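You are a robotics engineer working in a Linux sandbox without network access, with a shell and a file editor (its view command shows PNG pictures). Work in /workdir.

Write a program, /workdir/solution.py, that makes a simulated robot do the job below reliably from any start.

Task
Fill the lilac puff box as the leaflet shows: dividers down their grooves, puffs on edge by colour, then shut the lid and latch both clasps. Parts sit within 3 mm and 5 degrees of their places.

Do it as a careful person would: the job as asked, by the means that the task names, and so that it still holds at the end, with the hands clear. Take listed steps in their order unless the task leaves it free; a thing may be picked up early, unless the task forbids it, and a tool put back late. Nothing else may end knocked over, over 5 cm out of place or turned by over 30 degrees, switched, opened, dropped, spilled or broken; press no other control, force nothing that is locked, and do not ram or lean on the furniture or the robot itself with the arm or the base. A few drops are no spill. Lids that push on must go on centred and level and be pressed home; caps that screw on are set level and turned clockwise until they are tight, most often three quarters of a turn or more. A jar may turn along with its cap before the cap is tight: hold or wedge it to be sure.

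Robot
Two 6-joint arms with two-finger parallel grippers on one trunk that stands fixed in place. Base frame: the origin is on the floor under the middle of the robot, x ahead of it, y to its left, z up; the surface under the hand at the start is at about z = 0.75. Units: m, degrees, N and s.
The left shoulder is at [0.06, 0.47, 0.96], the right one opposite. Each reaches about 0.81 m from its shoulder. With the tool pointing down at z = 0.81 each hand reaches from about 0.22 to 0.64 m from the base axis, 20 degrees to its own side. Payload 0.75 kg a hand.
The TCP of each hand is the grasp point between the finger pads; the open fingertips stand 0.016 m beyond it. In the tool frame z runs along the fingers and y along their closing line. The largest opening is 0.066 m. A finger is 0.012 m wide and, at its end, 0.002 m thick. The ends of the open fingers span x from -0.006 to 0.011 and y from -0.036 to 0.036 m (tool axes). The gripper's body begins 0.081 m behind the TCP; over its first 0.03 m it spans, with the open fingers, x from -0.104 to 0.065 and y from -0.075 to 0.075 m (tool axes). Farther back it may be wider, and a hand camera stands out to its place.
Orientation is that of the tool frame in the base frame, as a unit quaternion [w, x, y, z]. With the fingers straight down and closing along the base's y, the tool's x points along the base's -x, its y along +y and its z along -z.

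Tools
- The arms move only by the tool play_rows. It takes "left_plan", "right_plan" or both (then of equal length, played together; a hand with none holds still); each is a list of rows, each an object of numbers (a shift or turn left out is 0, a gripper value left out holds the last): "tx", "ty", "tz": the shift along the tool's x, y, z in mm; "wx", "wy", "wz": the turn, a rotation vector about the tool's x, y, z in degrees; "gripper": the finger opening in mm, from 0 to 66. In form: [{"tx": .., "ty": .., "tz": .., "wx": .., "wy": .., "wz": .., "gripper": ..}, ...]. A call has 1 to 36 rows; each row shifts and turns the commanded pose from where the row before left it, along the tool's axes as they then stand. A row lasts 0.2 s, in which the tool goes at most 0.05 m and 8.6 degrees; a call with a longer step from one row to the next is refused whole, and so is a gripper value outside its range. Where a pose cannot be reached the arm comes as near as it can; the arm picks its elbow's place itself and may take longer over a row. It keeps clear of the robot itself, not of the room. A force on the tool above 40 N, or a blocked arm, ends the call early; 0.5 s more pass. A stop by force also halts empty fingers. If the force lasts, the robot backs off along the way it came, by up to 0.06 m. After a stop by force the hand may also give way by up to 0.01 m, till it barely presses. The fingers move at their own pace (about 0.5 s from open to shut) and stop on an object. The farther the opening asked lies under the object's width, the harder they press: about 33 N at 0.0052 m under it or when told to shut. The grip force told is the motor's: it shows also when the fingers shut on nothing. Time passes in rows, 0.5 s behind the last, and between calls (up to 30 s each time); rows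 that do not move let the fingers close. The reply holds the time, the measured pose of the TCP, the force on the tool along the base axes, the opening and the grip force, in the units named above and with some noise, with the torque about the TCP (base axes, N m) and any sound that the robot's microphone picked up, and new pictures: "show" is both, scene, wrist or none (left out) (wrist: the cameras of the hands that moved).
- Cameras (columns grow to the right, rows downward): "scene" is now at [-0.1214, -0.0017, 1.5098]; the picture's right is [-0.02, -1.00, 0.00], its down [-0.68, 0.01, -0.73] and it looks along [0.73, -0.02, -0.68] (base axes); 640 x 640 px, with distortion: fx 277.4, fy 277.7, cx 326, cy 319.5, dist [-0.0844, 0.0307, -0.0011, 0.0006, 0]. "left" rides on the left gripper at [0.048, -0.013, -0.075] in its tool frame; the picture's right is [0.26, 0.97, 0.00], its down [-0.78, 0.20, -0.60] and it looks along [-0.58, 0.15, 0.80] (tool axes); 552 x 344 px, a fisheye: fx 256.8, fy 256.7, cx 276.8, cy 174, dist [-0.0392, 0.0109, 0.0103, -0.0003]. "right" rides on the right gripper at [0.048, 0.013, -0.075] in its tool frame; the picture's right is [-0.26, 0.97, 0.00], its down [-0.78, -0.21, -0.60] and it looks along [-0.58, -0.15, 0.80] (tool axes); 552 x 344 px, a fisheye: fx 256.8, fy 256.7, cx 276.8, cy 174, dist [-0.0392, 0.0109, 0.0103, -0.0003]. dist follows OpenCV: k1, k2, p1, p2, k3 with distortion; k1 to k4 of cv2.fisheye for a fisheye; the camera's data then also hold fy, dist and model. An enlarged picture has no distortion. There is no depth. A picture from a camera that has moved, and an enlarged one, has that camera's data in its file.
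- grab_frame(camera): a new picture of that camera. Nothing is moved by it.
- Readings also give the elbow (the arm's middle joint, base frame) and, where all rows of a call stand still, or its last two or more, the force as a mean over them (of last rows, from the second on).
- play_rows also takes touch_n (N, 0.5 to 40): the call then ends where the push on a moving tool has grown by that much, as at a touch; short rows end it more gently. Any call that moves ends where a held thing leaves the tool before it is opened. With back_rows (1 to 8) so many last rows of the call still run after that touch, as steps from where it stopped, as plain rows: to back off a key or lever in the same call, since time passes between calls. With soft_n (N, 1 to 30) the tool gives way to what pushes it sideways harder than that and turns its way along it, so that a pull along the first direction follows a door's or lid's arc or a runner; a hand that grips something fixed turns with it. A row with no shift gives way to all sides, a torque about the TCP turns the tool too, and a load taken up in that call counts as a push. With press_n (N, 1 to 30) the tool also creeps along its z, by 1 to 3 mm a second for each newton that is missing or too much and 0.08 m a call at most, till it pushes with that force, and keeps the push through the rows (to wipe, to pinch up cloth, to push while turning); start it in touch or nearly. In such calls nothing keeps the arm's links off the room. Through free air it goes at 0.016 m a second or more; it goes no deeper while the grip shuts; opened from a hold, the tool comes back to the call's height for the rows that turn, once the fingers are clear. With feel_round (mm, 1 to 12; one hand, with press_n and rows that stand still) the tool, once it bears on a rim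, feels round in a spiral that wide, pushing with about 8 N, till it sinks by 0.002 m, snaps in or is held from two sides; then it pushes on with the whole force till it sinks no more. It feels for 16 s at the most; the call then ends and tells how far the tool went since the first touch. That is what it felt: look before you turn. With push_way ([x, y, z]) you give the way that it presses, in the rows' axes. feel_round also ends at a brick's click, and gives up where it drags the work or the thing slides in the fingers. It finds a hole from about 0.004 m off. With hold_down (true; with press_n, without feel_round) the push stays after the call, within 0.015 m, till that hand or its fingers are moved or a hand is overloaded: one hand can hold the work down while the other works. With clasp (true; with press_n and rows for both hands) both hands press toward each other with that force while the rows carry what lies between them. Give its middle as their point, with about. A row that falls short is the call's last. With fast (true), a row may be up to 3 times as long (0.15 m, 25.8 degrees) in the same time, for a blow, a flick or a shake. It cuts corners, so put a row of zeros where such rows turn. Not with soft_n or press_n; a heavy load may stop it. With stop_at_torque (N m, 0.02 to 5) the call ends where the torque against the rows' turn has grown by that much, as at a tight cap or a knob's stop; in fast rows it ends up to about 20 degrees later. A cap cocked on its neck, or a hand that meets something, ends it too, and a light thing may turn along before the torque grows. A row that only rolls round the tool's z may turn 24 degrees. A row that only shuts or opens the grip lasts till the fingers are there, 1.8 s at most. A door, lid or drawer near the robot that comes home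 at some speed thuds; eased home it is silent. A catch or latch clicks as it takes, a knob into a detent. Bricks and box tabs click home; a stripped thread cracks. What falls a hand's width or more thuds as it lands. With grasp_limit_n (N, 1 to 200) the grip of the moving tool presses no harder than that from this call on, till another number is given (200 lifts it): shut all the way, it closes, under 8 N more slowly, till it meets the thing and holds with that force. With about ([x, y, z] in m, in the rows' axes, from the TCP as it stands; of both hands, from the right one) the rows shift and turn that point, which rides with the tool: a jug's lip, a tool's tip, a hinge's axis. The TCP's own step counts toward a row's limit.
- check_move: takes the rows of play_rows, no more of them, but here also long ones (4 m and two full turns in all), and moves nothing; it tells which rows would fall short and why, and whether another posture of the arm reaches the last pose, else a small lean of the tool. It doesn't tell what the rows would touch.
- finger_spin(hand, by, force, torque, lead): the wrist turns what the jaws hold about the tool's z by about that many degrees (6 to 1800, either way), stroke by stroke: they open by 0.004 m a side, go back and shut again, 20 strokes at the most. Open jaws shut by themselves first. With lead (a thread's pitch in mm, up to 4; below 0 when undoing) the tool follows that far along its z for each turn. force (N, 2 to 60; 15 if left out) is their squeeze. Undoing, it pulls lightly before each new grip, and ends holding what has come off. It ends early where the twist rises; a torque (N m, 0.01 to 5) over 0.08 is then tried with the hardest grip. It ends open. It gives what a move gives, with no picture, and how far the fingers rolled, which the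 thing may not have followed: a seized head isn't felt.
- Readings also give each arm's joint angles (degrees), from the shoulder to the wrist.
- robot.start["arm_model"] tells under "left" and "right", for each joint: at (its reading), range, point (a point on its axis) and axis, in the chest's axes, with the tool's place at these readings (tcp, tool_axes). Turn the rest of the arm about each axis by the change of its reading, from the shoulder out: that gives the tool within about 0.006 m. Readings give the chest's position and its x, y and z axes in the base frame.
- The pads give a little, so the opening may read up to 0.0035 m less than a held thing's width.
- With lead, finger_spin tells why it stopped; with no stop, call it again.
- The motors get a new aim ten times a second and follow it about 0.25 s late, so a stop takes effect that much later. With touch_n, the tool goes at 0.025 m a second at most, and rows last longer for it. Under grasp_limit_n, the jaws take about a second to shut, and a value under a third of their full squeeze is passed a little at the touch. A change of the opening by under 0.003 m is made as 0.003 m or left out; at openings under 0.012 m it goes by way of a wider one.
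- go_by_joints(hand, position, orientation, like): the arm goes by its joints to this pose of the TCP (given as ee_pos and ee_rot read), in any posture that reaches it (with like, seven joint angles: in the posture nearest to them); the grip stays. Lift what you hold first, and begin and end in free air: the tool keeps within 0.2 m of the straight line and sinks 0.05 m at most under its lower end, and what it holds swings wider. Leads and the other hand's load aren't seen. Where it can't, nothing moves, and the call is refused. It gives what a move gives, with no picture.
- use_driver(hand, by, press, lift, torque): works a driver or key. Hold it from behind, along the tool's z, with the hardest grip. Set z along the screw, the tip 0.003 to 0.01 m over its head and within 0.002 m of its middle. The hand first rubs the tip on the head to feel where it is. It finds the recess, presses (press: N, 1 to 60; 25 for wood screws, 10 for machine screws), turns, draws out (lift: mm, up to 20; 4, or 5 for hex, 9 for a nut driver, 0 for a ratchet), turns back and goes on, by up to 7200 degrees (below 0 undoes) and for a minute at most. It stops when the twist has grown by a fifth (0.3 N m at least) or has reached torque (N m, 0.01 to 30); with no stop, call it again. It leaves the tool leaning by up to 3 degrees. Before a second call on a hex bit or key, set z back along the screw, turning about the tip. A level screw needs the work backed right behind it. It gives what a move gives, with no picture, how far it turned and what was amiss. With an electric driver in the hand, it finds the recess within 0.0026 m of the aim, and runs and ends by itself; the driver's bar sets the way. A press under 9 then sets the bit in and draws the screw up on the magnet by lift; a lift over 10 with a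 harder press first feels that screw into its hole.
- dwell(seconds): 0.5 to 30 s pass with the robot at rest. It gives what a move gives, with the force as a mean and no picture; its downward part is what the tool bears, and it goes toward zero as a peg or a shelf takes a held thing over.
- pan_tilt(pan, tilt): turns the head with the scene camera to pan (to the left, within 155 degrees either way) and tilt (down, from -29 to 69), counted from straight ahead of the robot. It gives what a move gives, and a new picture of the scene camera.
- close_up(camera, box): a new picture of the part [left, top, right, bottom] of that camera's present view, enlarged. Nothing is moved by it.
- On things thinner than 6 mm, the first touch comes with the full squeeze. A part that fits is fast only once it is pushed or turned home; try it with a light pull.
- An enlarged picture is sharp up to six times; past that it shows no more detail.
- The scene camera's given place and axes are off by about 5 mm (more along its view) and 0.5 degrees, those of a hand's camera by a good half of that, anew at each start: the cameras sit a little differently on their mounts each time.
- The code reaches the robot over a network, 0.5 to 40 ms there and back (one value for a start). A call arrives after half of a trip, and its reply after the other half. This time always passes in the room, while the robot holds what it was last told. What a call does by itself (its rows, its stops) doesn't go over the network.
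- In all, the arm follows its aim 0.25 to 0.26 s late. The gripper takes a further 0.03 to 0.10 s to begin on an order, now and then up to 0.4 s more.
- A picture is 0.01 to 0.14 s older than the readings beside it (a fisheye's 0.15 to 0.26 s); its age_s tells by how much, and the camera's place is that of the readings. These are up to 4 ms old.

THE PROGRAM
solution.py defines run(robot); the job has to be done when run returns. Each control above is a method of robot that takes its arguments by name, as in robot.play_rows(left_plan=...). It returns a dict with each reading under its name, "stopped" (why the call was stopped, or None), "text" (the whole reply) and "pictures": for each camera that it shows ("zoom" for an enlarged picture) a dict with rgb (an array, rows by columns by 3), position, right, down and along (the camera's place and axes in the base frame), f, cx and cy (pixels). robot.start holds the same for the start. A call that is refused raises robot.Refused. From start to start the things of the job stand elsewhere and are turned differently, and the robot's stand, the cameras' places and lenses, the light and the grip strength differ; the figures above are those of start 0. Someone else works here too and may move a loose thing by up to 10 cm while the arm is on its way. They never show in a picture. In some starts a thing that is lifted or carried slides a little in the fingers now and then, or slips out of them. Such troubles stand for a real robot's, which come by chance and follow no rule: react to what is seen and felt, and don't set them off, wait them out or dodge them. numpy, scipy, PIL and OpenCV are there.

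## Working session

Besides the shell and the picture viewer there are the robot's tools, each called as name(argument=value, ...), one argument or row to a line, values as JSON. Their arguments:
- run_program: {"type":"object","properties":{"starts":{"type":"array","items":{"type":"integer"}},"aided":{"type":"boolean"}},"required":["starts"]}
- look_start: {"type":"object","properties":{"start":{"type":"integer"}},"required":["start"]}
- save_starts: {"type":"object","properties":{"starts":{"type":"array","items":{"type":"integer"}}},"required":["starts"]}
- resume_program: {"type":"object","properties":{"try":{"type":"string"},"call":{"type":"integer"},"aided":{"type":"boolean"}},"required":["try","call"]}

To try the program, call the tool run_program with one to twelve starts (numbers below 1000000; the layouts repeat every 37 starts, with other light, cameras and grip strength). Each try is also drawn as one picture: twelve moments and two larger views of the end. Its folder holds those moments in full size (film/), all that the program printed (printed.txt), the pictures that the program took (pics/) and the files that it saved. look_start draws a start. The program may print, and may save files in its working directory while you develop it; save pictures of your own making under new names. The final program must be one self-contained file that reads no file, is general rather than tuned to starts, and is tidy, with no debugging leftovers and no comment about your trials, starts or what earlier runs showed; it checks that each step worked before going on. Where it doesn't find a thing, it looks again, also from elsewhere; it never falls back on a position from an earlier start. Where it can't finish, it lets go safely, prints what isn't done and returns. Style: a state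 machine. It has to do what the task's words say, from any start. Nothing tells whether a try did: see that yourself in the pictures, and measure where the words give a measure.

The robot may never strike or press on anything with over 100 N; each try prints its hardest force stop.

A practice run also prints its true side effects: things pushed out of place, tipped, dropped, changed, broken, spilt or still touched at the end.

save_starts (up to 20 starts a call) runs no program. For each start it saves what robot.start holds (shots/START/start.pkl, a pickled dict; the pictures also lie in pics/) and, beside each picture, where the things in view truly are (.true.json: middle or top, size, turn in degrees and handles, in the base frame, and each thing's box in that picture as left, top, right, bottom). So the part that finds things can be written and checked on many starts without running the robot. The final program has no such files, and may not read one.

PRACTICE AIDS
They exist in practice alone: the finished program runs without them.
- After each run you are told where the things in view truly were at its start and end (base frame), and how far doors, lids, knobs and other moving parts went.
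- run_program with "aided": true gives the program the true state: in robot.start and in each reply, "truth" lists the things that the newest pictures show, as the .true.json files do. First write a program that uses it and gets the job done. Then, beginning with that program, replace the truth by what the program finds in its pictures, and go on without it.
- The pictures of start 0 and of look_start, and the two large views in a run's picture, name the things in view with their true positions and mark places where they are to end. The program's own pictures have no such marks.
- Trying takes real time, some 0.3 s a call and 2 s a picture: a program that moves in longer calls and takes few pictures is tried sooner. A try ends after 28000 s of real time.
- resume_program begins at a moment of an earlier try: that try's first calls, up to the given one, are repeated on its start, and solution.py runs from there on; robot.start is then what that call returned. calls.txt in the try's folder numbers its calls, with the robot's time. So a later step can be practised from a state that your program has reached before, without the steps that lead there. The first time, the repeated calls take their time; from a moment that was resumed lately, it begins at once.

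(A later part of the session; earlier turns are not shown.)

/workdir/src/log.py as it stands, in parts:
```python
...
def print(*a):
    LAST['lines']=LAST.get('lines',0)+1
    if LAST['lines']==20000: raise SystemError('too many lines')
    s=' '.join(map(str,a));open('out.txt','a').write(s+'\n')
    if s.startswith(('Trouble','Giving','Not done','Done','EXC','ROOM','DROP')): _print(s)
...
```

run_program(
  starts=[600,601,602,603,604,605,606,607,608,609,610,611],
)

```text
start 600: the program ran to its end; ended at 1058 s after 753 calls; force stops 0; side effects: none; picture: runs/071_start600/film.png
truly, at the start (base frame, m): lilac puff box middle [0.377, 0.058, 0.779], turned -78.0 degrees; divider middle [0.372, 0.454, 0.785], turned -114.0 degrees; divider middle [0.357, 0.419, 0.785], turned -114.0 degrees; divider middle [0.341, 0.385, 0.785], turned -114.0 degrees; divider middle [0.326, 0.35, 0.785], turned -114.0 degrees; divider middle [0.311, 0.315, 0.785], turned -114.0 degrees; brown cushion puff middle [0.341, -0.198, 0.785], turned 3.0 degrees; brown cushion puff middle [0.429, -0.349, 0.785], turned 3.0 degrees; purple cushion puff middle [0.266, -0.305, 0.785], turned 3.0 degrees; purple cushion puff middle [0.424, -0.246, 0.785], turned 3.0 degrees; pink cushion puff middle [0.349, -0.353, 0.785], turned 3.0 degrees; pink cushion puff middle [0.261, -0.202, 0.785], turned 3.0 degrees; yellow cushion puff middle [0.344, -0.249, 0.785], turned 3.0 degrees; yellow cushion puff middle [0.426, -0.297, 0.785], turned 3.0 degrees; green cushion puff middle [0.264, -0.253, 0.785], turned 3.0 degrees; green cushion puff middle [0.346, -0.301, 0.785], turned 3.0 degrees
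truly, at the end (base frame, m): lilac puff box middle [0.378, 0.075, 0.779], turned -75.0 degrees; divider middle [0.357, 0.16, 0.781], turned -75.0 degrees; divider middle [0.369, 0.118, 0.781], turned -75.0 degrees; divider middle [0.38, 0.076, 0.781], turned -75.0 degrees; divider middle [0.392, 0.034, 0.781], turned -75.0 degrees; divider middle [0.403, -0.008, 0.781], turned -75.0 degrees; brown cushion puff middle [0.351, 0.172, 0.781], turned 15.0 degrees; brown cushion puff middle [0.346, 0.189, 0.781], turned 15.0 degrees; purple cushion puff middle [0.364, 0.13, 0.781], turned 15.0 degrees; purple cushion puff middle [0.359, 0.149, 0.781], turned 15.0 degrees; pink cushion puff middle [0.371, 0.105, 0.781], turned 15.0 degrees; pink cushion puff middle [0.377, 0.088, 0.781], turned 15.0 degrees; yellow cushion puff middle [0.383, 0.063, 0.781], turned 16.0 degrees; yellow cushion puff middle [0.389, 0.046, 0.781], turned 16.0 degrees; green cushion puff middle [0.395, 0.019, 0.781], turned 16.0 degrees; green cushion puff middle [0.401, 0.003, 0.781], turned 17.0 degrees
Done: the box is filled, shut and latched.

start 601: the program ran to its end; ended at 1404 s after 1000 calls; force stops 0; side effects: none; picture: runs/071_start601/film.png
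truly, at the start (base frame, m): lilac puff box middle [0.45, -0.009, 0.779], turned -71.0 degrees; divider middle [0.53, 0.383, 0.785], turned -118.0 degrees; divider middle [0.512, 0.349, 0.785], turned -118.0 degrees; divider middle [0.495, 0.316, 0.785], turned -118.0 degrees; divider middle [0.477, 0.282, 0.785], turned -118.0 degrees; divider middle [0.459, 0.248, 0.785], turned -118.0 degrees; brown cushion puff middle [0.436, -0.238, 0.785], turned 7.0 degrees; brown cushion puff middle [0.535, -0.383, 0.785], turned 7.0 degrees; purple cushion puff middle [0.369, -0.351, 0.785], turned 7.0 degrees; purple cushion puff middle [0.522, -0.28, 0.785], turned 7.0 degrees; pink cushion puff middle [0.455, -0.393, 0.785], turned 7.0 degrees; pink cushion puff middle [0.357, -0.248, 0.785], turned 7.0 degrees; yellow cushion puff middle [0.442, -0.29, 0.785], turned 7.0 degrees; yellow cushion puff middle [0.528, -0.332, 0.785], turned 7.0 degrees; green cushion puff middle [0.363, -0.3, 0.785], turned 7.0 degrees; green cushion puff middle [0.449, -0.342, 0.785], turned 7.0 degrees
truly, at the end (base frame, m): lilac puff box middle [0.442, -0.003, 0.779], turned -67.0 degrees; divider middle [0.411, 0.079, 0.781], turned -67.0 degrees; divider middle [0.428, 0.039, 0.781], turned -67.0 degrees; divider middle [0.444, -0.002, 0.781], turned -67.0 degrees; divider middle [0.462, -0.042, 0.781], turned -67.0 degrees; divider middle [0.479, -0.082, 0.781], turned -67.0 degrees; brown cushion puff middle [0.403, 0.091, 0.781], turned 23.0 degrees; brown cushion puff middle [0.397, 0.107, 0.781], turned -157.0 degrees; purple cushion puff middle [0.415, 0.067, 0.781], turned 23.0 degrees; purple cushion puff middle [0.421, 0.051, 0.781], turned 24.0 degrees; pink cushion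 puff middle [0.44, 0.01, 0.781], turned 23.0 degrees; pink cushion puff middle [0.433, 0.027, 0.781], turned 24.0 degrees; yellow cushion puff middle [0.45, -0.013, 0.781], turned 24.0 degrees; yellow cushion puff middle [0.457, -0.03, 0.781], turned 23.0 degrees; green cushion puff middle [0.467, -0.054, 0.781], turned 23.0 degrees; green cushion puff middle [0.474, -0.071, 0.781], turned 23.0 degrees
Done: the box is filled, shut and latched.

start 602: the program ran to its end; ended at 1030 s after 714 calls; force stops 0; side effects: none; picture: runs/071_start602/film.png
truly, at the start (base frame, m): lilac puff box middle [0.471, -0.008, 0.779], turned -100.0 degrees; divider middle [0.43, 0.356, 0.785], turned -97.0 degrees; divider middle [0.426, 0.318, 0.785], turned -97.0 degrees; divider middle [0.421, 0.28, 0.785], turned -97.0 degrees; divider middle [0.417, 0.242, 0.785], turned -97.0 degrees; divider middle [0.412, 0.205, 0.785], turned -97.0 degrees; brown cushion puff middle [0.381, -0.271, 0.785], turned 10.0 degrees; brown cushion puff middle [0.487, -0.411, 0.785], turned 10.0 degrees; purple cushion puff middle [0.32, -0.388, 0.785], turned 10.0 degrees; purple cushion puff middle [0.468, -0.308, 0.785], turned 10.0 degrees; pink cushion puff middle [0.408, -0.425, 0.785], turned 10.0 degrees; pink cushion puff middle [0.302, -0.285, 0.785], turned 10.0 degrees; yellow cushion puff middle [0.39, -0.322, 0.785], turned 10.0 degrees; yellow cushion puff middle [0.478, -0.36, 0.785], turned 10.0 degrees; green cushion puff middle [0.311, -0.336, 0.785], turned 10.0 degrees; green cushion puff middle [0.399, -0.374, 0.785], turned 10.0 degrees
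truly, at the end (base frame, m): lilac puff box middle [0.471, -0.016, 0.779], turned -106.0 degrees; divider middle [0.497, 0.067, 0.781], turned -106.0 degrees; divider middle [0.485, 0.025, 0.781], turned -106.0 degrees; divider middle [0.473, -0.016, 0.781], turned -106.0 degrees; divider middle [0.461, -0.058, 0.781], turned -106.0 degrees; divider middle [0.449, -0.101, 0.781], turned -106.0 degrees; brown cushion puff middle [0.499, 0.082, 0.781], turned -16.0 degrees; brown cushion puff middle [0.503, 0.098, 0.781], turned -16.0 degrees; purple cushion puff middle [0.488, 0.04, 0.781], turned -16.0 degrees; purple cushion puff middle [0.492, 0.057, 0.781], turned -16.0 degrees; pink cushion puff middle [0.481, 0.014, 0.781], turned -16.0 degrees; pink cushion puff middle [0.477, -0.003, 0.781], turned -16.0 degrees; yellow cushion puff middle [0.469, -0.029, 0.781], turned -15.0 degrees; yellow cushion puff middle [0.466, -0.047, 0.781], turned -16.0 degrees; green cushion puff middle [0.457, -0.073, 0.781], turned -16.0 degrees; green cushion puff middle [0.45, -0.089, 0.781], turned -16.0 degrees
Done: the box is filled, shut and latched.

start 603: the program ran to its end; ended at 1072 s after 742 calls; force stops 0; side effects: none; picture: runs/071_start603/film.png
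truly, at the start (base frame, m): lilac puff box middle [0.359, 0.068, 0.779], turned -71.0 degrees; divider middle [0.425, 0.429, 0.785], turned -95.0 degrees; divider middle [0.422, 0.391, 0.785], turned -95.0 degrees; divider middle [0.418, 0.354, 0.785], turned -95.0 degrees; divider middle [0.414, 0.316, 0.785], turned -95.0 degrees; divider middle [0.411, 0.278, 0.785], turned -95.0 degrees; brown cushion puff middle [0.325, -0.193, 0.785], turned 13.0 degrees; brown cushion puff middle [0.437, -0.327, 0.785], turned 13.0 degrees; purple cushion puff middle [0.27, -0.312, 0.785], turned 13.0 degrees; purple cushion puff middle [0.414, -0.226, 0.785], turned 13.0 degrees; pink cushion puff middle [0.359, -0.345, 0.785], turned 13.0 degrees; pink cushion puff middle [0.247, -0.21, 0.785], turned 13.0 degrees; yellow cushion puff middle [0.336, -0.243, 0.785], turned 13.0 degrees; yellow cushion puff middle [0.426, -0.277, 0.785], turned 13.0 degrees; green cushion puff middle [0.258, -0.261, 0.785], turned 13.0 degrees; green cushion puff middle [0.348, -0.294, 0.785], turned 13.0 degrees
truly, at the end (base frame, m): lilac puff box middle [0.355, 0.082, 0.779], turned -64.0 degrees; divider middle [0.318, 0.162, 0.781], turned -64.0 degrees; divider middle [0.338, 0.122, 0.781], turned -64.0 degrees; divider middle [0.357, 0.084, 0.781], turned -64.0 degrees; divider middle [0.376, 0.044, 0.781], turned -64.0 degrees; divider middle [0.396, 0.005, 0.781], turned -64.0 degrees; brown cushion puff middle [0.311, 0.174, 0.781], turned 26.0 degrees; brown cushion puff middle [0.305, 0.19, 0.781], turned 26.0 degrees; purple cushion puff middle [0.332, 0.134, 0.781], turned 25.0 degrees; purple cushion puff middle [0.324, 0.15, 0.781], turned 26.0 degrees; pink cushion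 puff middle [0.353, 0.095, 0.781], turned 26.0 degrees; pink cushion puff middle [0.343, 0.111, 0.781], turned 26.0 degrees; yellow cushion puff middle [0.364, 0.072, 0.781], turned 26.0 degrees; yellow cushion puff middle [0.37, 0.055, 0.781], turned 26.0 degrees; green cushion puff middle [0.382, 0.032, 0.781], turned 26.0 degrees; green cushion puff middle [0.389, 0.016, 0.781], turned 27.0 degrees
Trouble: the brown puff has left the fingers
Done: the box is filled, shut and latched.

start 604: the program ran to its end; ended at 1065 s after 754 calls; force stops 0; side effects: none; picture: runs/071_start604/film.png
truly, at the start (base frame, m): lilac puff box middle [0.406, 0.113, 0.779], turned -91.0 degrees; divider middle [0.328, 0.476, 0.785], turned -56.0 degrees; divider middle [0.349, 0.445, 0.785], turned -56.0 degrees; divider middle [0.37, 0.413, 0.785], turned -56.0 degrees; divider middle [0.391, 0.381, 0.785], turned -56.0 degrees; divider middle [0.412, 0.35, 0.785], turned -56.0 degrees; brown cushion puff middle [0.427, -0.08, 0.785], turned -1.0 degrees; brown cushion puff middle [0.504, -0.238, 0.785], turned -1.0 degrees; purple cushion puff middle [0.345, -0.182, 0.785], turned -1.0 degrees; purple cushion puff middle [0.506, -0.134, 0.785], turned -1.0 degrees; pink cushion puff middle [0.424, -0.236, 0.785], turned -1.0 degrees; pink cushion puff middle [0.347, -0.078, 0.785], turned -1.0 degrees; yellow cushion puff middle [0.426, -0.132, 0.785], turned -1.0 degrees; yellow cushion puff middle [0.505, -0.186, 0.785], turned -1.0 degrees; green cushion puff middle [0.346, -0.13, 0.785], turned -1.0 degrees; green cushion puff middle [0.425, -0.184, 0.785], turned -1.0 degrees
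truly, at the end (base frame, m): lilac puff box middle [0.404, 0.097, 0.779], turned -95.0 degrees; divider middle [0.413, 0.185, 0.781], turned -95.0 degrees; divider middle [0.41, 0.141, 0.781], turned -95.0 degrees; divider middle [0.407, 0.097, 0.781], turned -95.0 degrees; divider middle [0.403, 0.054, 0.781], turned -95.0 degrees; divider middle [0.399, 0.01, 0.781], turned -95.0 degrees; brown cushion puff middle [0.414, 0.197, 0.781], turned -5.0 degrees; brown cushion puff middle [0.416, 0.215, 0.781], turned -5.0 degrees; purple cushion puff middle [0.412, 0.155, 0.781], turned -5.0 degrees; purple cushion puff middle [0.413, 0.173, 0.781], turned -6.0 degrees; pink cushion puff middle [0.409, 0.128, 0.781], turned -5.0 degrees; pink cushion puff middle [0.408, 0.111, 0.781], turned -5.0 degrees; yellow cushion puff middle [0.404, 0.067, 0.781], turned -5.0 degrees; yellow cushion puff middle [0.406, 0.084, 0.781], turned -5.0 degrees; green cushion puff middle [0.4, 0.022, 0.781], turned -6.0 degrees; green cushion puff middle [0.401, 0.038, 0.781], turned -6.0 degrees
Done: the box is filled, shut and latched.

start 605: the program ran to its end; ended at 1112 s after 790 calls; force stops 1, the hardest at 41 N; side effects: none; picture: runs/071_start605/film.png
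truly, at the start (base frame, m): lilac puff box middle [0.269, 0.054, 0.779], turned -80.0 degrees; divider middle [0.378, 0.47, 0.785], turned -91.0 degrees; divider middle [0.377, 0.432, 0.785], turned -91.0 degrees; divider middle [0.376, 0.394, 0.785], turned -91.0 degrees; divider middle [0.376, 0.356, 0.785], turned -91.0 degrees; divider middle [0.375, 0.318, 0.785], turned -91.0 degrees; brown cushion puff middle [0.368, -0.144, 0.785], turned -4.0 degrees; brown cushion puff middle [0.437, -0.306, 0.785], turned -4.0 degrees; purple cushion puff middle [0.281, -0.243, 0.785], turned -4.0 degrees; purple cushion puff middle [0.444, -0.202, 0.785], turned -4.0 degrees; pink cushion puff middle [0.357, -0.3, 0.785], turned -4.0 degrees; pink cushion puff middle [0.288, -0.139, 0.785], turned -4.0 degrees; yellow cushion puff middle [0.364, -0.196, 0.785], turned -4.0 degrees; yellow cushion puff middle [0.44, -0.254, 0.785], turned -4.0 degrees; green cushion puff middle [0.284, -0.191, 0.785], turned -4.0 degrees; green cushion puff middle [0.36, -0.248, 0.785], turned -4.0 degrees
truly, at the end (base frame, m): lilac puff box middle [0.326, 0.093, 0.779], turned -81.0 degrees; divider middle [0.314, 0.18, 0.781], turned -81.0 degrees; divider middle [0.321, 0.137, 0.781], turned -81.0 degrees; divider middle [0.328, 0.093, 0.781], turned -81.0 degrees; divider middle [0.335, 0.05, 0.781], turned -81.0 degrees; divider middle [0.341, 0.007, 0.781], turned -81.0 degrees; brown cushion puff middle [0.308, 0.194, 0.781], turned 9.0 degrees; brown cushion puff middle [0.305, 0.211, 0.781], turned 9.0 degrees; purple cushion puff middle [0.317, 0.149, 0.781], turned 9.0 degrees; purple cushion puff middle [0.314, 0.168, 0.781], turned 9.0 degrees; pink cushion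 puff middle [0.325, 0.106, 0.781], turned 10.0 degrees; pink cushion puff middle [0.321, 0.124, 0.781], turned 9.0 degrees; yellow cushion puff middle [0.329, 0.081, 0.781], turned 10.0 degrees; yellow cushion puff middle [0.333, 0.063, 0.781], turned 9.0 degrees; green cushion puff middle [0.336, 0.037, 0.781], turned 9.0 degrees; green cushion puff middle [0.34, 0.02, 0.781], turned 10.0 degrees
Done: the box is filled, shut and latched.

start 606: the program ran to its end; ended at 1173 s after 806 calls; force stops 0; side effects: none; picture: runs/071_start606/film.png
truly, at the start (base frame, m): lilac puff box middle [0.491, 0.094, 0.779], turned -77.0 degrees; divider middle [0.484, 0.466, 0.785], turned -64.0 degrees; divider middle [0.501, 0.432, 0.785], turned -64.0 degrees; divider middle [0.518, 0.398, 0.785], turned -64.0 degrees; divider middle [0.534, 0.364, 0.785], turned -64.0 degrees; divider middle [0.551, 0.33, 0.785], turned -64.0 degrees; brown cushion puff middle [0.425, -0.115, 0.785], turned 4.0 degrees; brown cushion puff middle [0.516, -0.265, 0.785], turned 4.0 degrees; purple cushion puff middle [0.353, -0.224, 0.785], turned 4.0 degrees; purple cushion puff middle [0.509, -0.161, 0.785], turned 4.0 degrees; pink cushion puff middle [0.436, -0.27, 0.785], turned 4.0 degrees; pink cushion puff middle [0.345, -0.12, 0.785], turned 4.0 degrees; yellow cushion puff middle [0.429, -0.167, 0.785], turned 4.0 degrees; yellow cushion puff middle [0.512, -0.213, 0.785], turned 4.0 degrees; green cushion puff middle [0.349, -0.172, 0.785], turned 4.0 degrees; green cushion puff middle [0.432, -0.219, 0.785], turned 4.0 degrees
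truly, at the end (base frame, m): lilac puff box middle [0.489, 0.081, 0.779], turned -83.0 degrees; divider middle [0.481, 0.167, 0.781], turned -83.0 degrees; divider middle [0.486, 0.124, 0.781], turned -83.0 degrees; divider middle [0.492, 0.081, 0.781], turned -83.0 degrees; divider middle [0.497, 0.037, 0.781], turned -83.0 degrees; divider middle [0.502, -0.006, 0.781], turned -83.0 degrees; brown cushion puff middle [0.479, 0.18, 0.781], turned 7.0 degrees; brown cushion puff middle [0.477, 0.198, 0.781], turned 6.0 degrees; purple cushion puff middle [0.485, 0.138, 0.781], turned 7.0 degrees; purple cushion puff middle [0.482, 0.155, 0.781], turned 8.0 degrees; pink cushion puff middle [0.489, 0.112, 0.781], turned 7.0 degrees; pink cushion puff middle [0.489, 0.095, 0.781], turned 7.0 degrees; yellow cushion puff middle [0.496, 0.051, 0.781], turned 7.0 degrees; yellow cushion puff middle [0.493, 0.068, 0.781], turned 7.0 degrees; green cushion puff middle [0.498, 0.023, 0.781], turned 7.0 degrees; green cushion puff middle [0.501, 0.006, 0.781], turned 6.0 degrees
Done: the box is filled, shut and latched.

start 607: the program ran to its end; ended at 1029 s after 714 calls; force stops 1, the hardest at 40 N; side effects: none; picture: runs/071_start607/film.png
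truly, at the start (base frame, m): lilac puff box middle [0.363, 0.079, 0.779], turned -102.0 degrees; divider middle [0.335, 0.459, 0.785], turned -75.0 degrees; divider middle [0.345, 0.422, 0.785], turned -75.0 degrees; divider middle [0.356, 0.386, 0.785], turned -75.0 degrees; divider middle [0.366, 0.349, 0.785], turned -75.0 degrees; divider middle [0.376, 0.312, 0.785], turned -75.0 degrees; brown cushion puff middle [0.355, -0.173, 0.785], turned -10.0 degrees; brown cushion puff middle [0.406, -0.341, 0.785], turned -10.0 degrees; purple cushion puff middle [0.258, -0.261, 0.785], turned -10.0 degrees; purple cushion puff middle [0.425, -0.239, 0.785], turned -10.0 degrees; pink cushion puff middle [0.327, -0.327, 0.785], turned -10.0 degrees; pink cushion puff middle [0.276, -0.159, 0.785], turned -10.0 degrees; yellow cushion puff middle [0.346, -0.224, 0.785], turned -10.0 degrees; yellow cushion puff middle [0.415, -0.29, 0.785], turned -10.0 degrees; green cushion puff middle [0.267, -0.21, 0.785], turned -10.0 degrees; green cushion puff middle [0.337, -0.275, 0.785], turned -10.0 degrees
truly, at the end (base frame, m): lilac puff box middle [0.364, 0.068, 0.779], turned -105.0 degrees; divider middle [0.39, 0.153, 0.781], turned -105.0 degrees; divider middle [0.378, 0.11, 0.781], turned -105.0 degrees; divider middle [0.366, 0.068, 0.781], turned -105.0 degrees; divider middle [0.356, 0.026, 0.781], turned -105.0 degrees; divider middle [0.344, -0.017, 0.781], turned -105.0 degrees; brown cushion puff middle [0.393, 0.165, 0.781], turned -16.0 degrees; brown cushion puff middle [0.397, 0.183, 0.781], turned -15.0 degrees; purple cushion puff middle [0.382, 0.124, 0.781], turned -15.0 degrees; purple cushion puff middle [0.386, 0.141, 0.781], turned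 -15.0 degrees; pink cushion puff middle [0.374, 0.098, 0.781], turned -15.0 degrees; pink cushion puff middle [0.37, 0.081, 0.781], turned -16.0 degrees; yellow cushion puff middle [0.358, 0.039, 0.781], turned -16.0 degrees; yellow cushion puff middle [0.363, 0.054, 0.781], turned -16.0 degrees; green cushion puff middle [0.351, 0.012, 0.781], turned -15.0 degrees; green cushion puff middle [0.346, -0.003, 0.781], turned -15.0 degrees
Trouble: the green puff has left the fingers
Done: the box is filled, shut and latched.

start 608: the program ran to its end; ended at 1062 s after 746 calls; force stops 0; side effects: none; picture: runs/071_start608/film.png
truly, at the start (base frame, m): lilac puff box middle [0.409, 0.064, 0.779], turned -99.0 degrees; divider middle [0.398, 0.468, 0.785], turned -77.0 degrees; divider middle [0.407, 0.431, 0.785], turned -77.0 degrees; divider middle [0.416, 0.394, 0.785], turned -77.0 degrees; divider middle [0.424, 0.357, 0.785], turned -77.0 degrees; divider middle [0.433, 0.32, 0.785], turned -77.0 degrees; brown cushion puff middle [0.41, -0.191, 0.785], turned -3.0 degrees; brown cushion puff middle [0.482, -0.351, 0.785], turned -3.0 degrees; purple cushion puff middle [0.325, -0.291, 0.785], turned -3.0 degrees; purple cushion puff middle [0.488, -0.248, 0.785], turned -3.0 degrees; pink cushion puff middle [0.402, -0.347, 0.785], turned -3.0 degrees; pink cushion puff middle [0.331, -0.187, 0.785], turned -3.0 degrees; yellow cushion puff middle [0.408, -0.243, 0.785], turned -3.0 degrees; yellow cushion puff middle [0.485, -0.3, 0.785], turned -3.0 degrees; green cushion puff middle [0.328, -0.239, 0.785], turned -3.0 degrees; green cushion puff middle [0.405, -0.295, 0.785], turned -3.0 degrees
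truly, at the end (base frame, m): lilac puff box middle [0.403, 0.049, 0.779], turned -104.0 degrees; divider middle [0.427, 0.134, 0.781], turned -104.0 degrees; divider middle [0.416, 0.092, 0.781], turned -104.0 degrees; divider middle [0.406, 0.049, 0.781], turned -104.0 degrees; divider middle [0.395, 0.006, 0.781], turned -104.0 degrees; divider middle [0.385, -0.036, 0.781], turned -104.0 degrees; brown cushion puff middle [0.43, 0.147, 0.781], turned -14.0 degrees; brown cushion puff middle [0.435, 0.164, 0.781], turned -14.0 degrees; purple cushion puff middle [0.42, 0.104, 0.781], turned -14.0 degrees; purple cushion puff middle [0.423, 0.122, 0.781], turned -14.0 degrees; pink cushion puff middle [0.414, 0.079, 0.781], turned -14.0 degrees; pink cushion puff middle [0.41, 0.061, 0.781], turned -14.0 degrees; yellow cushion puff middle [0.397, 0.019, 0.781], turned -14.0 degrees; yellow cushion puff middle [0.402, 0.036, 0.781], turned -14.0 degrees; green cushion puff middle [0.392, -0.006, 0.781], turned -14.0 degrees; green cushion puff middle [0.386, -0.024, 0.781], turned -14.0 degrees
Done: the box is filled, shut and latched.

start 609: the program ran to its end; ended at 1677 s after 1172 calls; force stops 0; side effects: none; picture: runs/071_start609/film.png
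truly, at the start (base frame, m): lilac puff box middle [0.432, 0.078, 0.779], turned -89.0 degrees; divider middle [0.503, 0.449, 0.785], turned -82.0 degrees; divider middle [0.508, 0.411, 0.785], turned -82.0 degrees; divider middle [0.514, 0.374, 0.785], turned -82.0 degrees; divider middle [0.519, 0.336, 0.785], turned -82.0 degrees; divider middle [0.524, 0.298, 0.785], turned -82.0 degrees; brown cushion puff middle [0.509, -0.133, 0.785], turned 6.0 degrees; brown cushion puff middle [0.604, -0.28, 0.785], turned 6.0 degrees; purple cushion puff middle [0.44, -0.245, 0.785], turned 6.0 degrees; purple cushion puff middle [0.594, -0.177, 0.785], turned 6.0 degrees; pink cushion puff middle [0.524, -0.288, 0.785], turned 6.0 degrees; pink cushion puff middle [0.429, -0.141, 0.785], turned 6.0 degrees; yellow cushion puff middle [0.514, -0.185, 0.785], turned 6.0 degrees; yellow cushion puff middle [0.599, -0.228, 0.785], turned 6.0 degrees; green cushion puff middle [0.434, -0.193, 0.785], turned 6.0 degrees; green cushion puff middle [0.519, -0.237, 0.785], turned 6.0 degrees
truly, at the end (base frame, m): lilac puff box middle [0.449, 0.063, 0.779], turned -95.0 degrees; divider middle [0.458, 0.15, 0.781], turned -94.0 degrees; divider middle [0.455, 0.107, 0.781], turned -95.0 degrees; divider middle [0.451, 0.063, 0.781], turned -95.0 degrees; divider middle [0.447, 0.02, 0.781], turned -95.0 degrees; divider middle [0.444, -0.024, 0.781], turned -95.0 degrees; brown cushion puff middle [0.455, 0.164, 0.781], turned -5.0 degrees; brown cushion puff middle [0.457, 0.181, 0.781], turned -5.0 degrees; purple cushion puff middle [0.453, 0.119, 0.781], turned -5.0 degrees; purple cushion puff middle [0.454, 0.136, 0.781], turned -6.0 degrees; pink cushion puff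 middle [0.453, 0.094, 0.781], turned -5.0 degrees; pink cushion puff middle [0.451, 0.075, 0.781], turned -5.0 degrees; yellow cushion puff middle [0.449, 0.033, 0.781], turned -5.0 degrees; yellow cushion puff middle [0.449, 0.049, 0.781], turned -5.0 degrees; green cushion puff middle [0.446, 0.007, 0.781], turned -5.0 degrees; green cushion puff middle [0.445, -0.012, 0.781], turned -3.0 degrees
Trouble: the yellow puff has left the fingers
Trouble: the yellow puff has left the fingers
Done: the box is filled, shut and latched.

start 610: the program ran to its end; ended at 969 s after 720 calls; force stops 0; side effects: none; picture: runs/071_start610/film.png
truly, at the start (base frame, m): lilac puff box middle [0.318, 0.045, 0.779], turned -64.0 degrees; divider middle [0.359, 0.423, 0.785], turned -68.0 degrees; divider middle [0.373, 0.388, 0.785], turned -68.0 degrees; divider middle [0.388, 0.353, 0.785], turned -68.0 degrees; divider middle [0.402, 0.318, 0.785], turned -68.0 degrees; divider middle [0.416, 0.282, 0.785], turned -68.0 degrees; brown cushion puff middle [0.368, -0.183, 0.785], turned -15.0 degrees; brown cushion puff middle [0.405, -0.355, 0.785], turned -15.0 degrees; purple cushion puff middle [0.264, -0.263, 0.785], turned -15.0 degrees; purple cushion puff middle [0.432, -0.254, 0.785], turned -15.0 degrees; pink cushion puff middle [0.328, -0.334, 0.785], turned -15.0 degrees; pink cushion puff middle [0.291, -0.162, 0.785], turned -15.0 degrees; yellow cushion puff middle [0.355, -0.233, 0.785], turned -15.0 degrees; yellow cushion puff middle [0.418, -0.304, 0.785], turned -15.0 degrees; green cushion puff middle [0.277, -0.213, 0.785], turned -15.0 degrees; green cushion puff middle [0.341, -0.284, 0.785], turned -15.0 degrees
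truly, at the end (base frame, m): lilac puff box middle [0.306, 0.054, 0.779], turned -59.0 degrees; divider middle [0.263, 0.13, 0.781], turned -59.0 degrees; divider middle [0.285, 0.092, 0.781], turned -59.0 degrees; divider middle [0.308, 0.056, 0.781], turned -59.0 degrees; divider middle [0.33, 0.017, 0.781], turned -59.0 degrees; divider middle [0.353, -0.019, 0.781], turned -59.0 degrees; brown cushion puff middle [0.255, 0.14, 0.781], turned 31.0 degrees; brown cushion puff middle [0.246, 0.156, 0.781], turned 31.0 degrees; purple cushion puff middle [0.27, 0.119, 0.781], turned 32.0 degrees; purple cushion puff middle [0.278, 0.105, 0.781], turned 32.0 degrees; pink cushion puff middle [0.302, 0.066, 0.781], turned 31.0 degrees; pink cushion puff middle [0.293, 0.082, 0.781], turned 32.0 degrees; yellow cushion puff middle [0.315, 0.044, 0.781], turned 32.0 degrees; yellow cushion puff middle [0.323, 0.028, 0.781], turned 32.0 degrees; green cushion puff middle [0.337, 0.006, 0.781], turned 31.0 degrees; green cushion puff middle [0.346, -0.008, 0.781], turned 32.0 degrees
Done: the box is filled, shut and latched.

start 611: the program ran to its end; ended at 1129 s after 805 calls; force stops 0; side effects: none; picture: runs/071_start611/film.png
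truly, at the start (base frame, m): lilac puff box middle [0.369, 0.115, 0.779], turned -96.0 degrees; divider middle [0.436, 0.503, 0.785], turned -82.0 degrees; divider middle [0.442, 0.465, 0.785], turned -82.0 degrees; divider middle [0.447, 0.427, 0.785], turned -82.0 degrees; divider middle [0.453, 0.39, 0.785], turned -82.0 degrees; divider middle [0.458, 0.352, 0.785], turned -82.0 degrees; brown cushion puff middle [0.426, -0.136, 0.785], turned -15.0 degrees; brown cushion puff middle [0.461, -0.308, 0.785], turned -15.0 degrees; purple cushion puff middle [0.321, -0.215, 0.785], turned -15.0 degrees; purple cushion puff middle [0.489, -0.208, 0.785], turned -15.0 degrees; pink cushion puff middle [0.384, -0.287, 0.785], turned -15.0 degrees; pink cushion puff middle [0.349, -0.115, 0.785], turned -15.0 degrees; yellow cushion puff middle [0.412, -0.186, 0.785], turned -15.0 degrees; yellow cushion puff middle [0.475, -0.258, 0.785], turned -15.0 degrees; green cushion puff middle [0.335, -0.165, 0.785], turned -15.0 degrees; green cushion puff middle [0.398, -0.237, 0.785], turned -15.0 degrees
truly, at the end (base frame, m): lilac puff box middle [0.364, 0.099, 0.779], turned -99.0 degrees; divider middle [0.38, 0.185, 0.781], turned -99.0 degrees; divider middle [0.374, 0.142, 0.781], turned -99.0 degrees; divider middle [0.366, 0.098, 0.781], turned -99.0 degrees; divider middle [0.36, 0.055, 0.781], turned -99.0 degrees; divider middle [0.353, 0.012, 0.781], turned -99.0 degrees; brown cushion puff middle [0.382, 0.197, 0.781], turned -10.0 degrees; brown cushion puff middle [0.385, 0.215, 0.781], turned -9.0 degrees; purple cushion puff middle [0.376, 0.154, 0.781], turned -10.0 degrees; purple cushion puff middle [0.378, 0.172, 0.781], turned -10.0 degrees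; pink cushion puff middle [0.372, 0.128, 0.781], turned -9.0 degrees; pink cushion puff middle [0.369, 0.111, 0.781], turned -9.0 degrees; yellow cushion puff middle [0.362, 0.067, 0.781], turned -9.0 degrees; yellow cushion puff middle [0.365, 0.085, 0.781], turned -9.0 degrees; green cushion puff middle [0.357, 0.04, 0.781], turned -9.0 degrees; green cushion puff middle [0.354, 0.025, 0.781], turned -9.0 degrees
Done: the box is filled, shut and latched.
```

```bash
cd /workdir && ls runs | tail -14 && cp solution.py old/final_071.py && cp -r src old/src_071 && cat src/geo.py src/track.py src/things.py src/arm.py src/job.py | grep -v '^ *log(' | cmp - solution.py && echo same; ls runs/071_start600 runs/071_start600/film; sed -n 118,140p src/log.py
```

```text
070_start508
070_start509
071_start600
071_start601
071_start602
071_start603
071_start604
071_start605
071_start606
071_start607
071_start608
071_start609
071_start610
071_start611
same
runs/071_start600:
calls.txt
film
film.png
pics
printed.txt
solution.py

runs/071_start600/film:
00_0s.png
01_34s.png
02_80s.png
03_119s.png
04_170s.png
05_238s.png
06_370s.png
07_512s.png
08_635s.png
09_744s.png
10_916s.png
11_1058s.png
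    d=np.array([x['centre'] for x in t if x['name']=='divider']);b=[x for x in t if 'box' in x['name']][0]
    B=flat_pose(*b['centre'][:2],0.781,b['yaw']+90)@shift(0.0021)
    if len(d)==5 and abs(apply(inv(B),d)[:,0]).max()<0.003:
        e=apply(inv(B),d);e=e[np.argsort(-e[:,1])];print('TRUE mean of dividers',e.mean(0)*1000);B=B@flat_pose(e[:,0].mean()/3,e[:,1].mean()/2,0,-np.degrees(np.polyfit(e[:,1],e[:,0],1)[0]))
    o=[]
    for x in t:
        p=apply(inv(B),x['centre'])
        if x['name']=='divider': k=np.argmin(abs(p[1]-np.array(GROOVES)));e=p-[0,GROOVES[k],0];n='D%d'%k
        elif 'cushion' in x['name']: k=min((i for i in range(12) if PLACES[i][0] in x['name']),key=lambda i:abs(p[1]-PLACES[i][1]));e=p-[0,PLACES[k][1],0];n='P%d'%k
        else: continue
        o.append((np.linalg.norm(e)*1000,n,e*1000,(x['yaw']-yaw_of(B)+45)%90-45,x['tilt']))
    for r in sorted(o,key=lambda r:(r[1][0],int(r[1][1:]))): print('TRUE',r[1],r[2].round(1),'%.0f'%r[3],r[4])
    print('Done score: n %d worst'%len(o),' '.join('%s %.1f'%(r[1],r[0]) for r in sorted(o,key=lambda r:-r[0])[:3]),'yaw %.0f'%max(abs(r[3]) for r in o))
def trace(robot,tag=''):
    if 'truth' not in LAST and 'truth' not in robot.start: return
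    t=robot.grab_frame(camera='scene')['truth'];t=t['things'] if isinstance(t,dict) else t
    d=np.array([x['centre'] for x in t if x['name']=='divider']);b=[x for x in t if 'box' in x['name']]
    if not b: return print('TRACE',tag,'box hidden')
    b=b[0];B=flat_pose(*b['centre'][:2],0.781,b['yaw']+90)@shift(0.0021)
    P=np.array([x['centre'] for x in t if 'cushion' in x['name']]);o=''
    e=apply(inv(B),d) if len(d) else []
    if len(e)>2 and abs(e[:,0]).max()<0.005:
        B=B@flat_pose(0,0,0,-np.degrees(np.polyfit(e[:,1],e[:,0],1)[0]));P=apply(inv(B),P);P=P[np.argsort(-P[:,1])]
```

```bash
cd /workdir && cat > score071.py <<'P'
import numpy as np
# start: box x y yaw | 5 dividers | 10 puffs (brown, purple, pink, yellow, green; x y yaw), mm and degrees, as printed
D={
600:("378 75 -75","357 160 369 118 380 76 392 34 403 -8","351 172 15 346 189 15 364 130 15 359 149 15 371 105 15 377 88 15 383 63 16 389 46 16 395 19 16 401 3 17"),
601:("442 -3 -67","411 79 428 39 444 -2 462 -42 479 -82","403 91 23 397 107 -157 415 67 23 421 51 24 440 10 23 433 27 24 450 -13 24 457 -30 23 467 -54 23 474 -71 23"),
602:("471 -16 -106","497 67 485 25 473 -16 461 -58 449 -101","499 82 -16 503 98 -16 488 40 -16 492 57 -16 481 14 -16 477 -3 -16 469 -29 -15 466 -47 -16 457 -73 -16 450 -89 -16"),
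603:("355 82 -64","318 162 338 122 357 84 376 44 396 5","311 174 26 305 190 26 332 134 25 324 150 26 353 95 26 343 111 26 364 72 26 370 55 26 382 32 26 389 16 27"),
604:("404 97 -95","413 185 410 141 407 97 403 54 399 10","414 197 -5 416 215 -5 412 155 -5 413 173 -6 409 128 -5 408 111 -5 404 67 -5 406 84 -5 400 22 -6 401 38 -6"),
605:("326 93 -81","314 180 321 137 328 93 335 50 341 7","308 194 9 305 211 9 317 149 9 314 168 9 325 106 10 321 124 9 329 81 10 333 63 9 336 37 9 340 20 10"),
606:("489 81 -83","481 167 486 124 492 81 497 37 502 -6","479 180 7 477 198 6 485 138 7 482 155 8 489 112 7 489 95 7 496 51 7 493 68 7 498 23 7 501 6 6"),
607:("364 68 -105","390 153 378 110 366 68 356 26 344 -17","393 165 -16 397 183 -15 382 124 -15 386 141 -15 374 98 -15 370 81 -16 358 39 -16 363 54 -16 351 12 -15 346 -3 -15"),
608:("403 49 -104","427 134 416 92 406 49 395 6 385 -36","430 147 -14 435 164 -14 420 104 -14 423 122 -14 414 79 -14 410 61 -14 397 19 -14 402 36 -14 392 -6 -14 386 -24 -14"),
609:("449 63 -95","458 150 455 107 451 63 447 20 444 -24","455 164 -5 457 181 -5 453 119 -5 454 136 -6 453 94 -5 451 75 -5 449 33 -5 449 49 -5 446 7 -5 445 -12 -3"),
610:("306 54 -59","263 130 285 92 308 56 330 17 353 -19","255 140 31 246 156 31 270 119 32 278 105 32 302 66 31 293 82 32 315 44 32 323 28 32 337 6 31 346 -8 32"),
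611:("364 99 -99","380 185 374 142 366 98 360 55 353 12","382 197 -10 385 215 -9 376 154 -10 378 172 -10 372 128 -9 369 111 -9 362 67 -9 365 85 -9 357 40 -9 354 25 -9"),
}
G=np.array([88,44,0,-44,-88.])
def score(s,b,d,p):
    b=np.array(b.split(),float);d=np.array(d.split(),float).reshape(5,2);p=np.array(p.split(),float).reshape(10,3)
    out=[]
    for how in('box','dividers'):
        a=np.radians(b[2]+90)
        if how=='box': c=b[:2]+2.1*np.array([np.cos(a),np.sin(a)])
        else:
            v=G@(d-d.mean(0));a=np.arctan2(-v[0],v[1]);c=d.mean(0)
        R=np.array([[np.cos(a),-np.sin(a)],[np.sin(a),np.cos(a)]])
        e=np.linalg.norm((d-c)@R-np.c_[0*G,G],axis=1);q=(p[:,:2]-c)@R;o=[]
        for k in range(5):
            pr=sorted(q[2*k:2*k+2],key=lambda r:-r[1]);o+=[pr[0]-(0,110-44*k+8.8),pr[1]-(0,110-44*k-8.8)]
        n=np.linalg.norm(o,axis=1);out.append('%s frame: div %.1f puff %.1f (P%d %s)'%(how,e.max(),n.max(),n.argmax(),np.round(o[n.argmax()],1)))
    print(s,' | '.join(out),'| yaw',np.abs((p[:,2]-b[2]-90+90)%180-90).max())
if __name__=='__main__':
    for s in D: score(s,*D[s])
P
python score071.py
```

```text
600 box frame: div 1.5 puff 3.5 (P0 [-3.5 -0.4]) | dividers frame: div 1.0 puff 3.2 (P0 [-3.1 -0.8]) | yaw 2.0
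601 box frame: div 1.5 puff 1.6 (P6 [1.4 0.9]) | dividers frame: div 0.9 puff 2.5 (P1 [-2.5  0.4]) | yaw 1.0
602 box frame: div 1.0 puff 2.8 (P0 [-2.8 -0.4]) | dividers frame: div 1.0 puff 2.7 (P0 [-2.7 -0.4]) | yaw 1.0
603 box frame: div 1.3 puff 1.9 (P5 [ 1.8 -0.6]) | dividers frame: div 1.0 puff 1.9 (P5 [ 1.6 -1. ]) | yaw 1.0
604 box frame: div 1.3 puff 1.8 (P8 [ 0.1 -1.8]) | dividers frame: div 0.7 puff 2.5 (P8 [-0.6 -2.4]) | yaw 1.0
605 box frame: div 1.0 puff 4.5 (P0 [-4.4  1. ]) | dividers frame: div 0.7 puff 4.4 (P0 [-4.3  0.9]) | yaw 1.0
606 box frame: div 1.7 puff 1.7 (P1 [ 0.  -1.7]) | dividers frame: div 1.0 puff 1.6 (P5 [-0.8  1.4]) | yaw 1.0
607 box frame: div 1.7 puff 1.9 (P9 [-1.1  1.6]) | dividers frame: div 0.8 puff 1.9 (P9 [-1.7  0.8]) | yaw 1.0
608 box frame: div 1.5 puff 1.8 (P5 [1.8 0.1]) | dividers frame: div 0.5 puff 1.9 (P9 [-1.8 -0.8]) | yaw 0.0
609 box frame: div 1.0 puff 4.9 (P1 [-4.9 -0.1]) | dividers frame: div 0.9 puff 4.3 (P1 [-4.3 -0.4]) | yaw 2.0
610 box frame: div 1.4 puff 1.9 (P1 [-1.5 -1.2]) | dividers frame: div 1.2 puff 1.9 (P1 [-1.4 -1.3]) | yaw 1.0
611 box frame: div 1.1 puff 2.2 (P8 [ 0.2 -2.2]) | dividers frame: div 0.7 puff 2.0 (P8 [-0.4 -2. ]) | yaw 1.0
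```

```bash
cd /workdir && sed -n 140,179p src/log.py; cat src/tr.py; cat t77.sh; cat t73.py; cat t76.py; for s in 600 605 609; do echo == $s; tail -75 runs/071_start$s/calls.txt | cut -c1-170 | awk 'NR%6==0'; done
```

```text
        B=B@flat_pose(0,0,0,-np.degrees(np.polyfit(e[:,1],e[:,0],1)[0]));P=apply(inv(B),P);P=P[np.argsort(-P[:,1])]
        o='div %.1f puffs %s mean %.1f'%(1000*e[:,0].mean(),' '.join('%.0f'%x for x in 1000*P[:,0]),1000*P[:,0].mean())
        if len(P)==10: o+=' Y '+' '.join('%.0f'%(1000*(p[1]-PLACES[k][1]-e[:,1].mean())) for k,p in enumerate(P))
    print('TRACE',tag,'box',(np.array(b['centre'])*1000).round(),'%.1f'%yaw_of(B),'tilt',b['tilt'],o)
def tips(arm,tag=''):
    T=inv(LAST['things'][0].pose)@arm.tool;w=arm.width/2
    t=apply(T,[(0.0038,w,0.0164),(0.0038,-w,0.0164)]);t=t[np.argsort(t[:,0])]
    print('   ',tag,'near',(t[0]*1000).round(1),'far',(t[1]*1000).round(1),'al %.1f'%np.degrees(np.arctan2(t[1,2]-t[0,2],t[1,0]-t[0,0])),'w %.1f'%(arm.width*1000),arm.reply[arm.name+'_gripper_force'],'F',(LAST['things'][0].pose[:3,:3].T@arm.force).round(1))
_send=Arm.send
def _sendlog(a,rows,**k):
    try: _send(a,rows,**k)
    finally:
        if globals().get('TRACE') and LAST.get('state')=='shut_lid' and (a.tool@TIP)[2,3]<TABLE+0.2 and 'truth' in a.robot.start:
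            t=a.robot.grab_frame(camera='scene')['truth'];b=[x for x in (t['things'] if isinstance(t,dict) else t) if 'box' in x['name']]
            trace(a.robot)
            if 0: print('    sweep',fmt(inv(LAST['things'][0].pose)@a.tool@TIP@DOWN),'F',(LAST['things'][0].pose[:3,:3].T@a.force).round(0),b and (b[0]['centre'],b[0]['yaw'],b[0]['tilt'],b[0]['size']))
        if np.linalg.norm(a.force)>22 and LAST.get('state')!='latch': print('    FORCE',a.name,LAST.get('state'),a.force.round(0),'reach %.3f'%a.reach(a.tool),'tipz %.0f'%(1000*((a.tool@TIP)[2,3]-TABLE)),'rows',len(rows),'grip' if any('gripper' in r for r in rows) else '',np.degrees(a.q).round(0))
        if LAST.get('state')=='latch' and (a.tool@TIP)[2,3]<TABLE+0.09: tips(a,str(rows[0].get('gripper','P' if 'press_n' in k else ''))[:4])
        if LAST.get('state')=='latch' and (a.tool@TIP)[2,3]<TABLE+0.075:
            open('press.txt','a').write(repr((a.name,rows,{x:(list(map(float,y)) if x=='push_way' else y) for x,y in k.items()},a.q.tolist(),a.force.tolist(),a.reply[a.name+'_ft_torque']))+'\n')
            if globals().get('TRACE'): trace(a.robot)
Arm.send=_sendlog
def run(robot):
    R=globals().get('RESUME');robot=_Count(robot,R[0] if R else 0)
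    if R: robot.start=dict(robot.dwell(seconds=0.5),pictures={n:robot.grab_frame(camera=n)['pictures'][n] for n in SIDE})
    job=LAST['job']=Job(robot)
    if R:
        d=_unplain(R[2])
        for a in job.arms:
            q,w=a.q,a.width;a.__dict__.update(d['armstate'][a.name]);a.q,a.width=q,w
            if a.cast is not None: a.cast=np.float32(a.cast)
        job.arm=getattr(job,d.pop('armname'));d.pop('armstate');job.__dict__.update(d);job.begin=getattr(job,R[1])
    LAST['things']=(job.box,job.rack,job.tray)
    try:
        if 'probe' in globals(): probe(job)
        else: job.run()
    except Exception: print('EXC',traceback.format_exc())
    finally:
        if 'truth' in robot.start or 'truth' in LAST: _score(robot)
        print('END t %.0f'%robot.clock,'box',job.box.pose is not None and fmt(job.box.pose));pickle.dump(LOG,open('log.pkl','wb'))
TRACE=1
#!/bin/bash
# each squeeze with the traced puffs, without the middle of the squeeze
grep -E "TRACE|near|click" runs/$1/out.txt | sed -e 's/TRACE  box//' -e 's/ tilt 0//' -e 's/ F \[/ [/' | awk '/near/{a=$0;next} /click/{print;next} {print a " |" $0; a=""}' | sed -e 's/  */ /g' -e 's/puffs.*mean/m/' -e 's/ 779.\]/]/' | awk '/^ 42.0/{if(!s)print; s=1; last=$0; next} {if(s&&!/click/){print last; s=0}; print}' | uniq | cut -c1-140
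import glob,re,sys,numpy as np
rows=[]
for f in sorted(sum([glob.glob('runs/%s_*/out.txt'%a) for a in sys.argv[1:]],[])):
    L=open(f).read().split('\n');prev=None;seg=[]
    for l in L:
        m=re.match(r'TRACE (latch|finish|shut_lid) box \[ *(-?\d+)\. +(-?\d+)\..*div (\S+) puffs (.*) mean (\S+)',l)
        if m:
            cur=(int(m[2]),int(m[3]),float(m[6])-float(m[4]))
            t=[re.match(r' +(\S*) *near \[ *(\S+) +(\S+) +(\S+) *\] far \[ *(\S+) +(\S+) +(\S+) *\] al (\S+) w (\S+) (\S+) F \[ *(\S+) +(\S+) +(\S+) *\]',s) for s in seg]
            idx=[i for i,x in enumerate(t) if x and x[1]=='P']
            if prev and idx:
                i=idx[0];b=[x for x in t[:i] if x][-1];sq=[x for x in t[i+1:] if x and x[1]]
                arm=[s for s in seg if s.startswith('LATCH')][0].split()
                print(f[5:-8].replace('_start','/'),arm[1],arm[2][0],arm[3],'box %3d %3d'%(cur[0]-prev[0],cur[1]-prev[1]),'dP %5.1f'%(cur[2]-prev[2]),'drift %4.0f %3.0f'%(float(t[i][5])-float(b[5]),float(t[i][6])-float(b[6])),'click' if any('click' in s for s in seg) else 'NO   ',' '.join('%.0f/%.0f'%(float(x[9]),float(x[10])) for x in [t[i]]+sq),'z %s'%(sq[-1][4] if sq else ''))
            prev=cur;seg=[]
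        else: seg.append(l)
import glob,re,sys,numpy as np
np.set_printoptions(precision=2,suppress=True,linewidth=150)
D=[];S=[];pre=[];A=[]
for f in sorted(sum([glob.glob('runs/%s_*/out.txt'%a) for a in sys.argv[1:]],[])):
    t=open(f).read()
    if 'Done: the box' not in t or 'n 15 worst' not in t: continue
    d={int(m[1]):(float(m[2]),float(m[3])) for m in re.finditer(r'TRUE P(\d+) \[ *(\S+) +(\S+)',t)}
    s={int(m[2]):(float(m[3]),float(m[4]),m[1]=='left') for m in re.finditer(r'SEEN (\w+) (\d+) \[ *(\S+) +(\S+)',t)}
    p=re.search(r'TRACE shut_lid.*div (\S+) puffs (.*) mean',t)
    if len(d)==10 and len(s)==12 and p and len(p[2].split())==10:
        D.append([d[k] for k in range(10)]);S.append([s[k] for k in range(10)]);pre.append(np.array(p[2].split(),float)-float(p[1])+0.2)
D,S,pre=map(np.array,(D,S,pre));print(len(D),'runs')
print('final x mean',D[...,0].mean(0),'\n        std ',D[...,0].std(0),'\n        min ',D[...,0].min(0),'\n        max ',D[...,0].max(0))
print('final y mean',D[...,1].mean(0),'\n        std ',D[...,1].std(0))
print('seen  x mean',S[...,0].mean(0),'\nseen  y mean',S[...,1].mean(0),'\nleft share  ',S[...,2].mean(0))
print('pre   x mean',pre.mean(0),'\npre-seen x  ',(pre-S[...,0]).mean(0),'\n        std ',(pre-S[...,0]).std(0),'\nfinal-seen y',(D[...,1]-S[...,1]).mean(0),'\n        std ',(D[...,1]-S[...,1]).std(0))
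for L in (1,0):
    m=S[...,2]==L;print('left' if L else 'right','pre-seen x',np.array([(pre-S[...,0])[m[:,k],k].mean() if m[:,k].sum()>2 else np.nan for k in range(10)]),'y',np.array([(D[...,1]-S[...,1])[m[:,k],k].mean() if m[:,k].sum()>2 else np.nan for k in range(10)]))
== 600
684 957.8 s play_rows
690 970.4 s play_rows
696 980.5 s play_rows
702 987.2 s play_rows
708 992.8 s play_rows
714 1001.2 s play_rows
720 1007.6 s close_up
726 1021.2 s play_rows
732 1031.3 s play_rows
738 1037.3 s play_rows
744 1045.2 s play_rows
750 1052.2 s dwell
== 605
721 1018.6 s play_rows
727 1025.9 s play_rows
733 1036.1 s play_rows
739 1042.3 s play_rows
745 1049.3 s play_rows
751 1057.6 s play_rows
757 1068.1 s close_up
763 1078.1 s play_rows
769 1083.8 s play_rows
775 1089.9 s play_rows
781 1098.4 s play_rows
787 1105.5 s dwell
== 609
1103 1585.2 s play_rows
1109 1595.1 s play_rows
1115 1601.3 s play_rows
1121 1607.7 s play_rows
1127 1615.6 s play_rows
1133 1625.6 s play_rows
1139 1634.4 s close_up
1145 1644.5 s play_rows
1151 1650.7 s play_rows
1157 1657.1 s play_rows
1163 1665.0 s play_rows
1169 1671.5 s dwell
```

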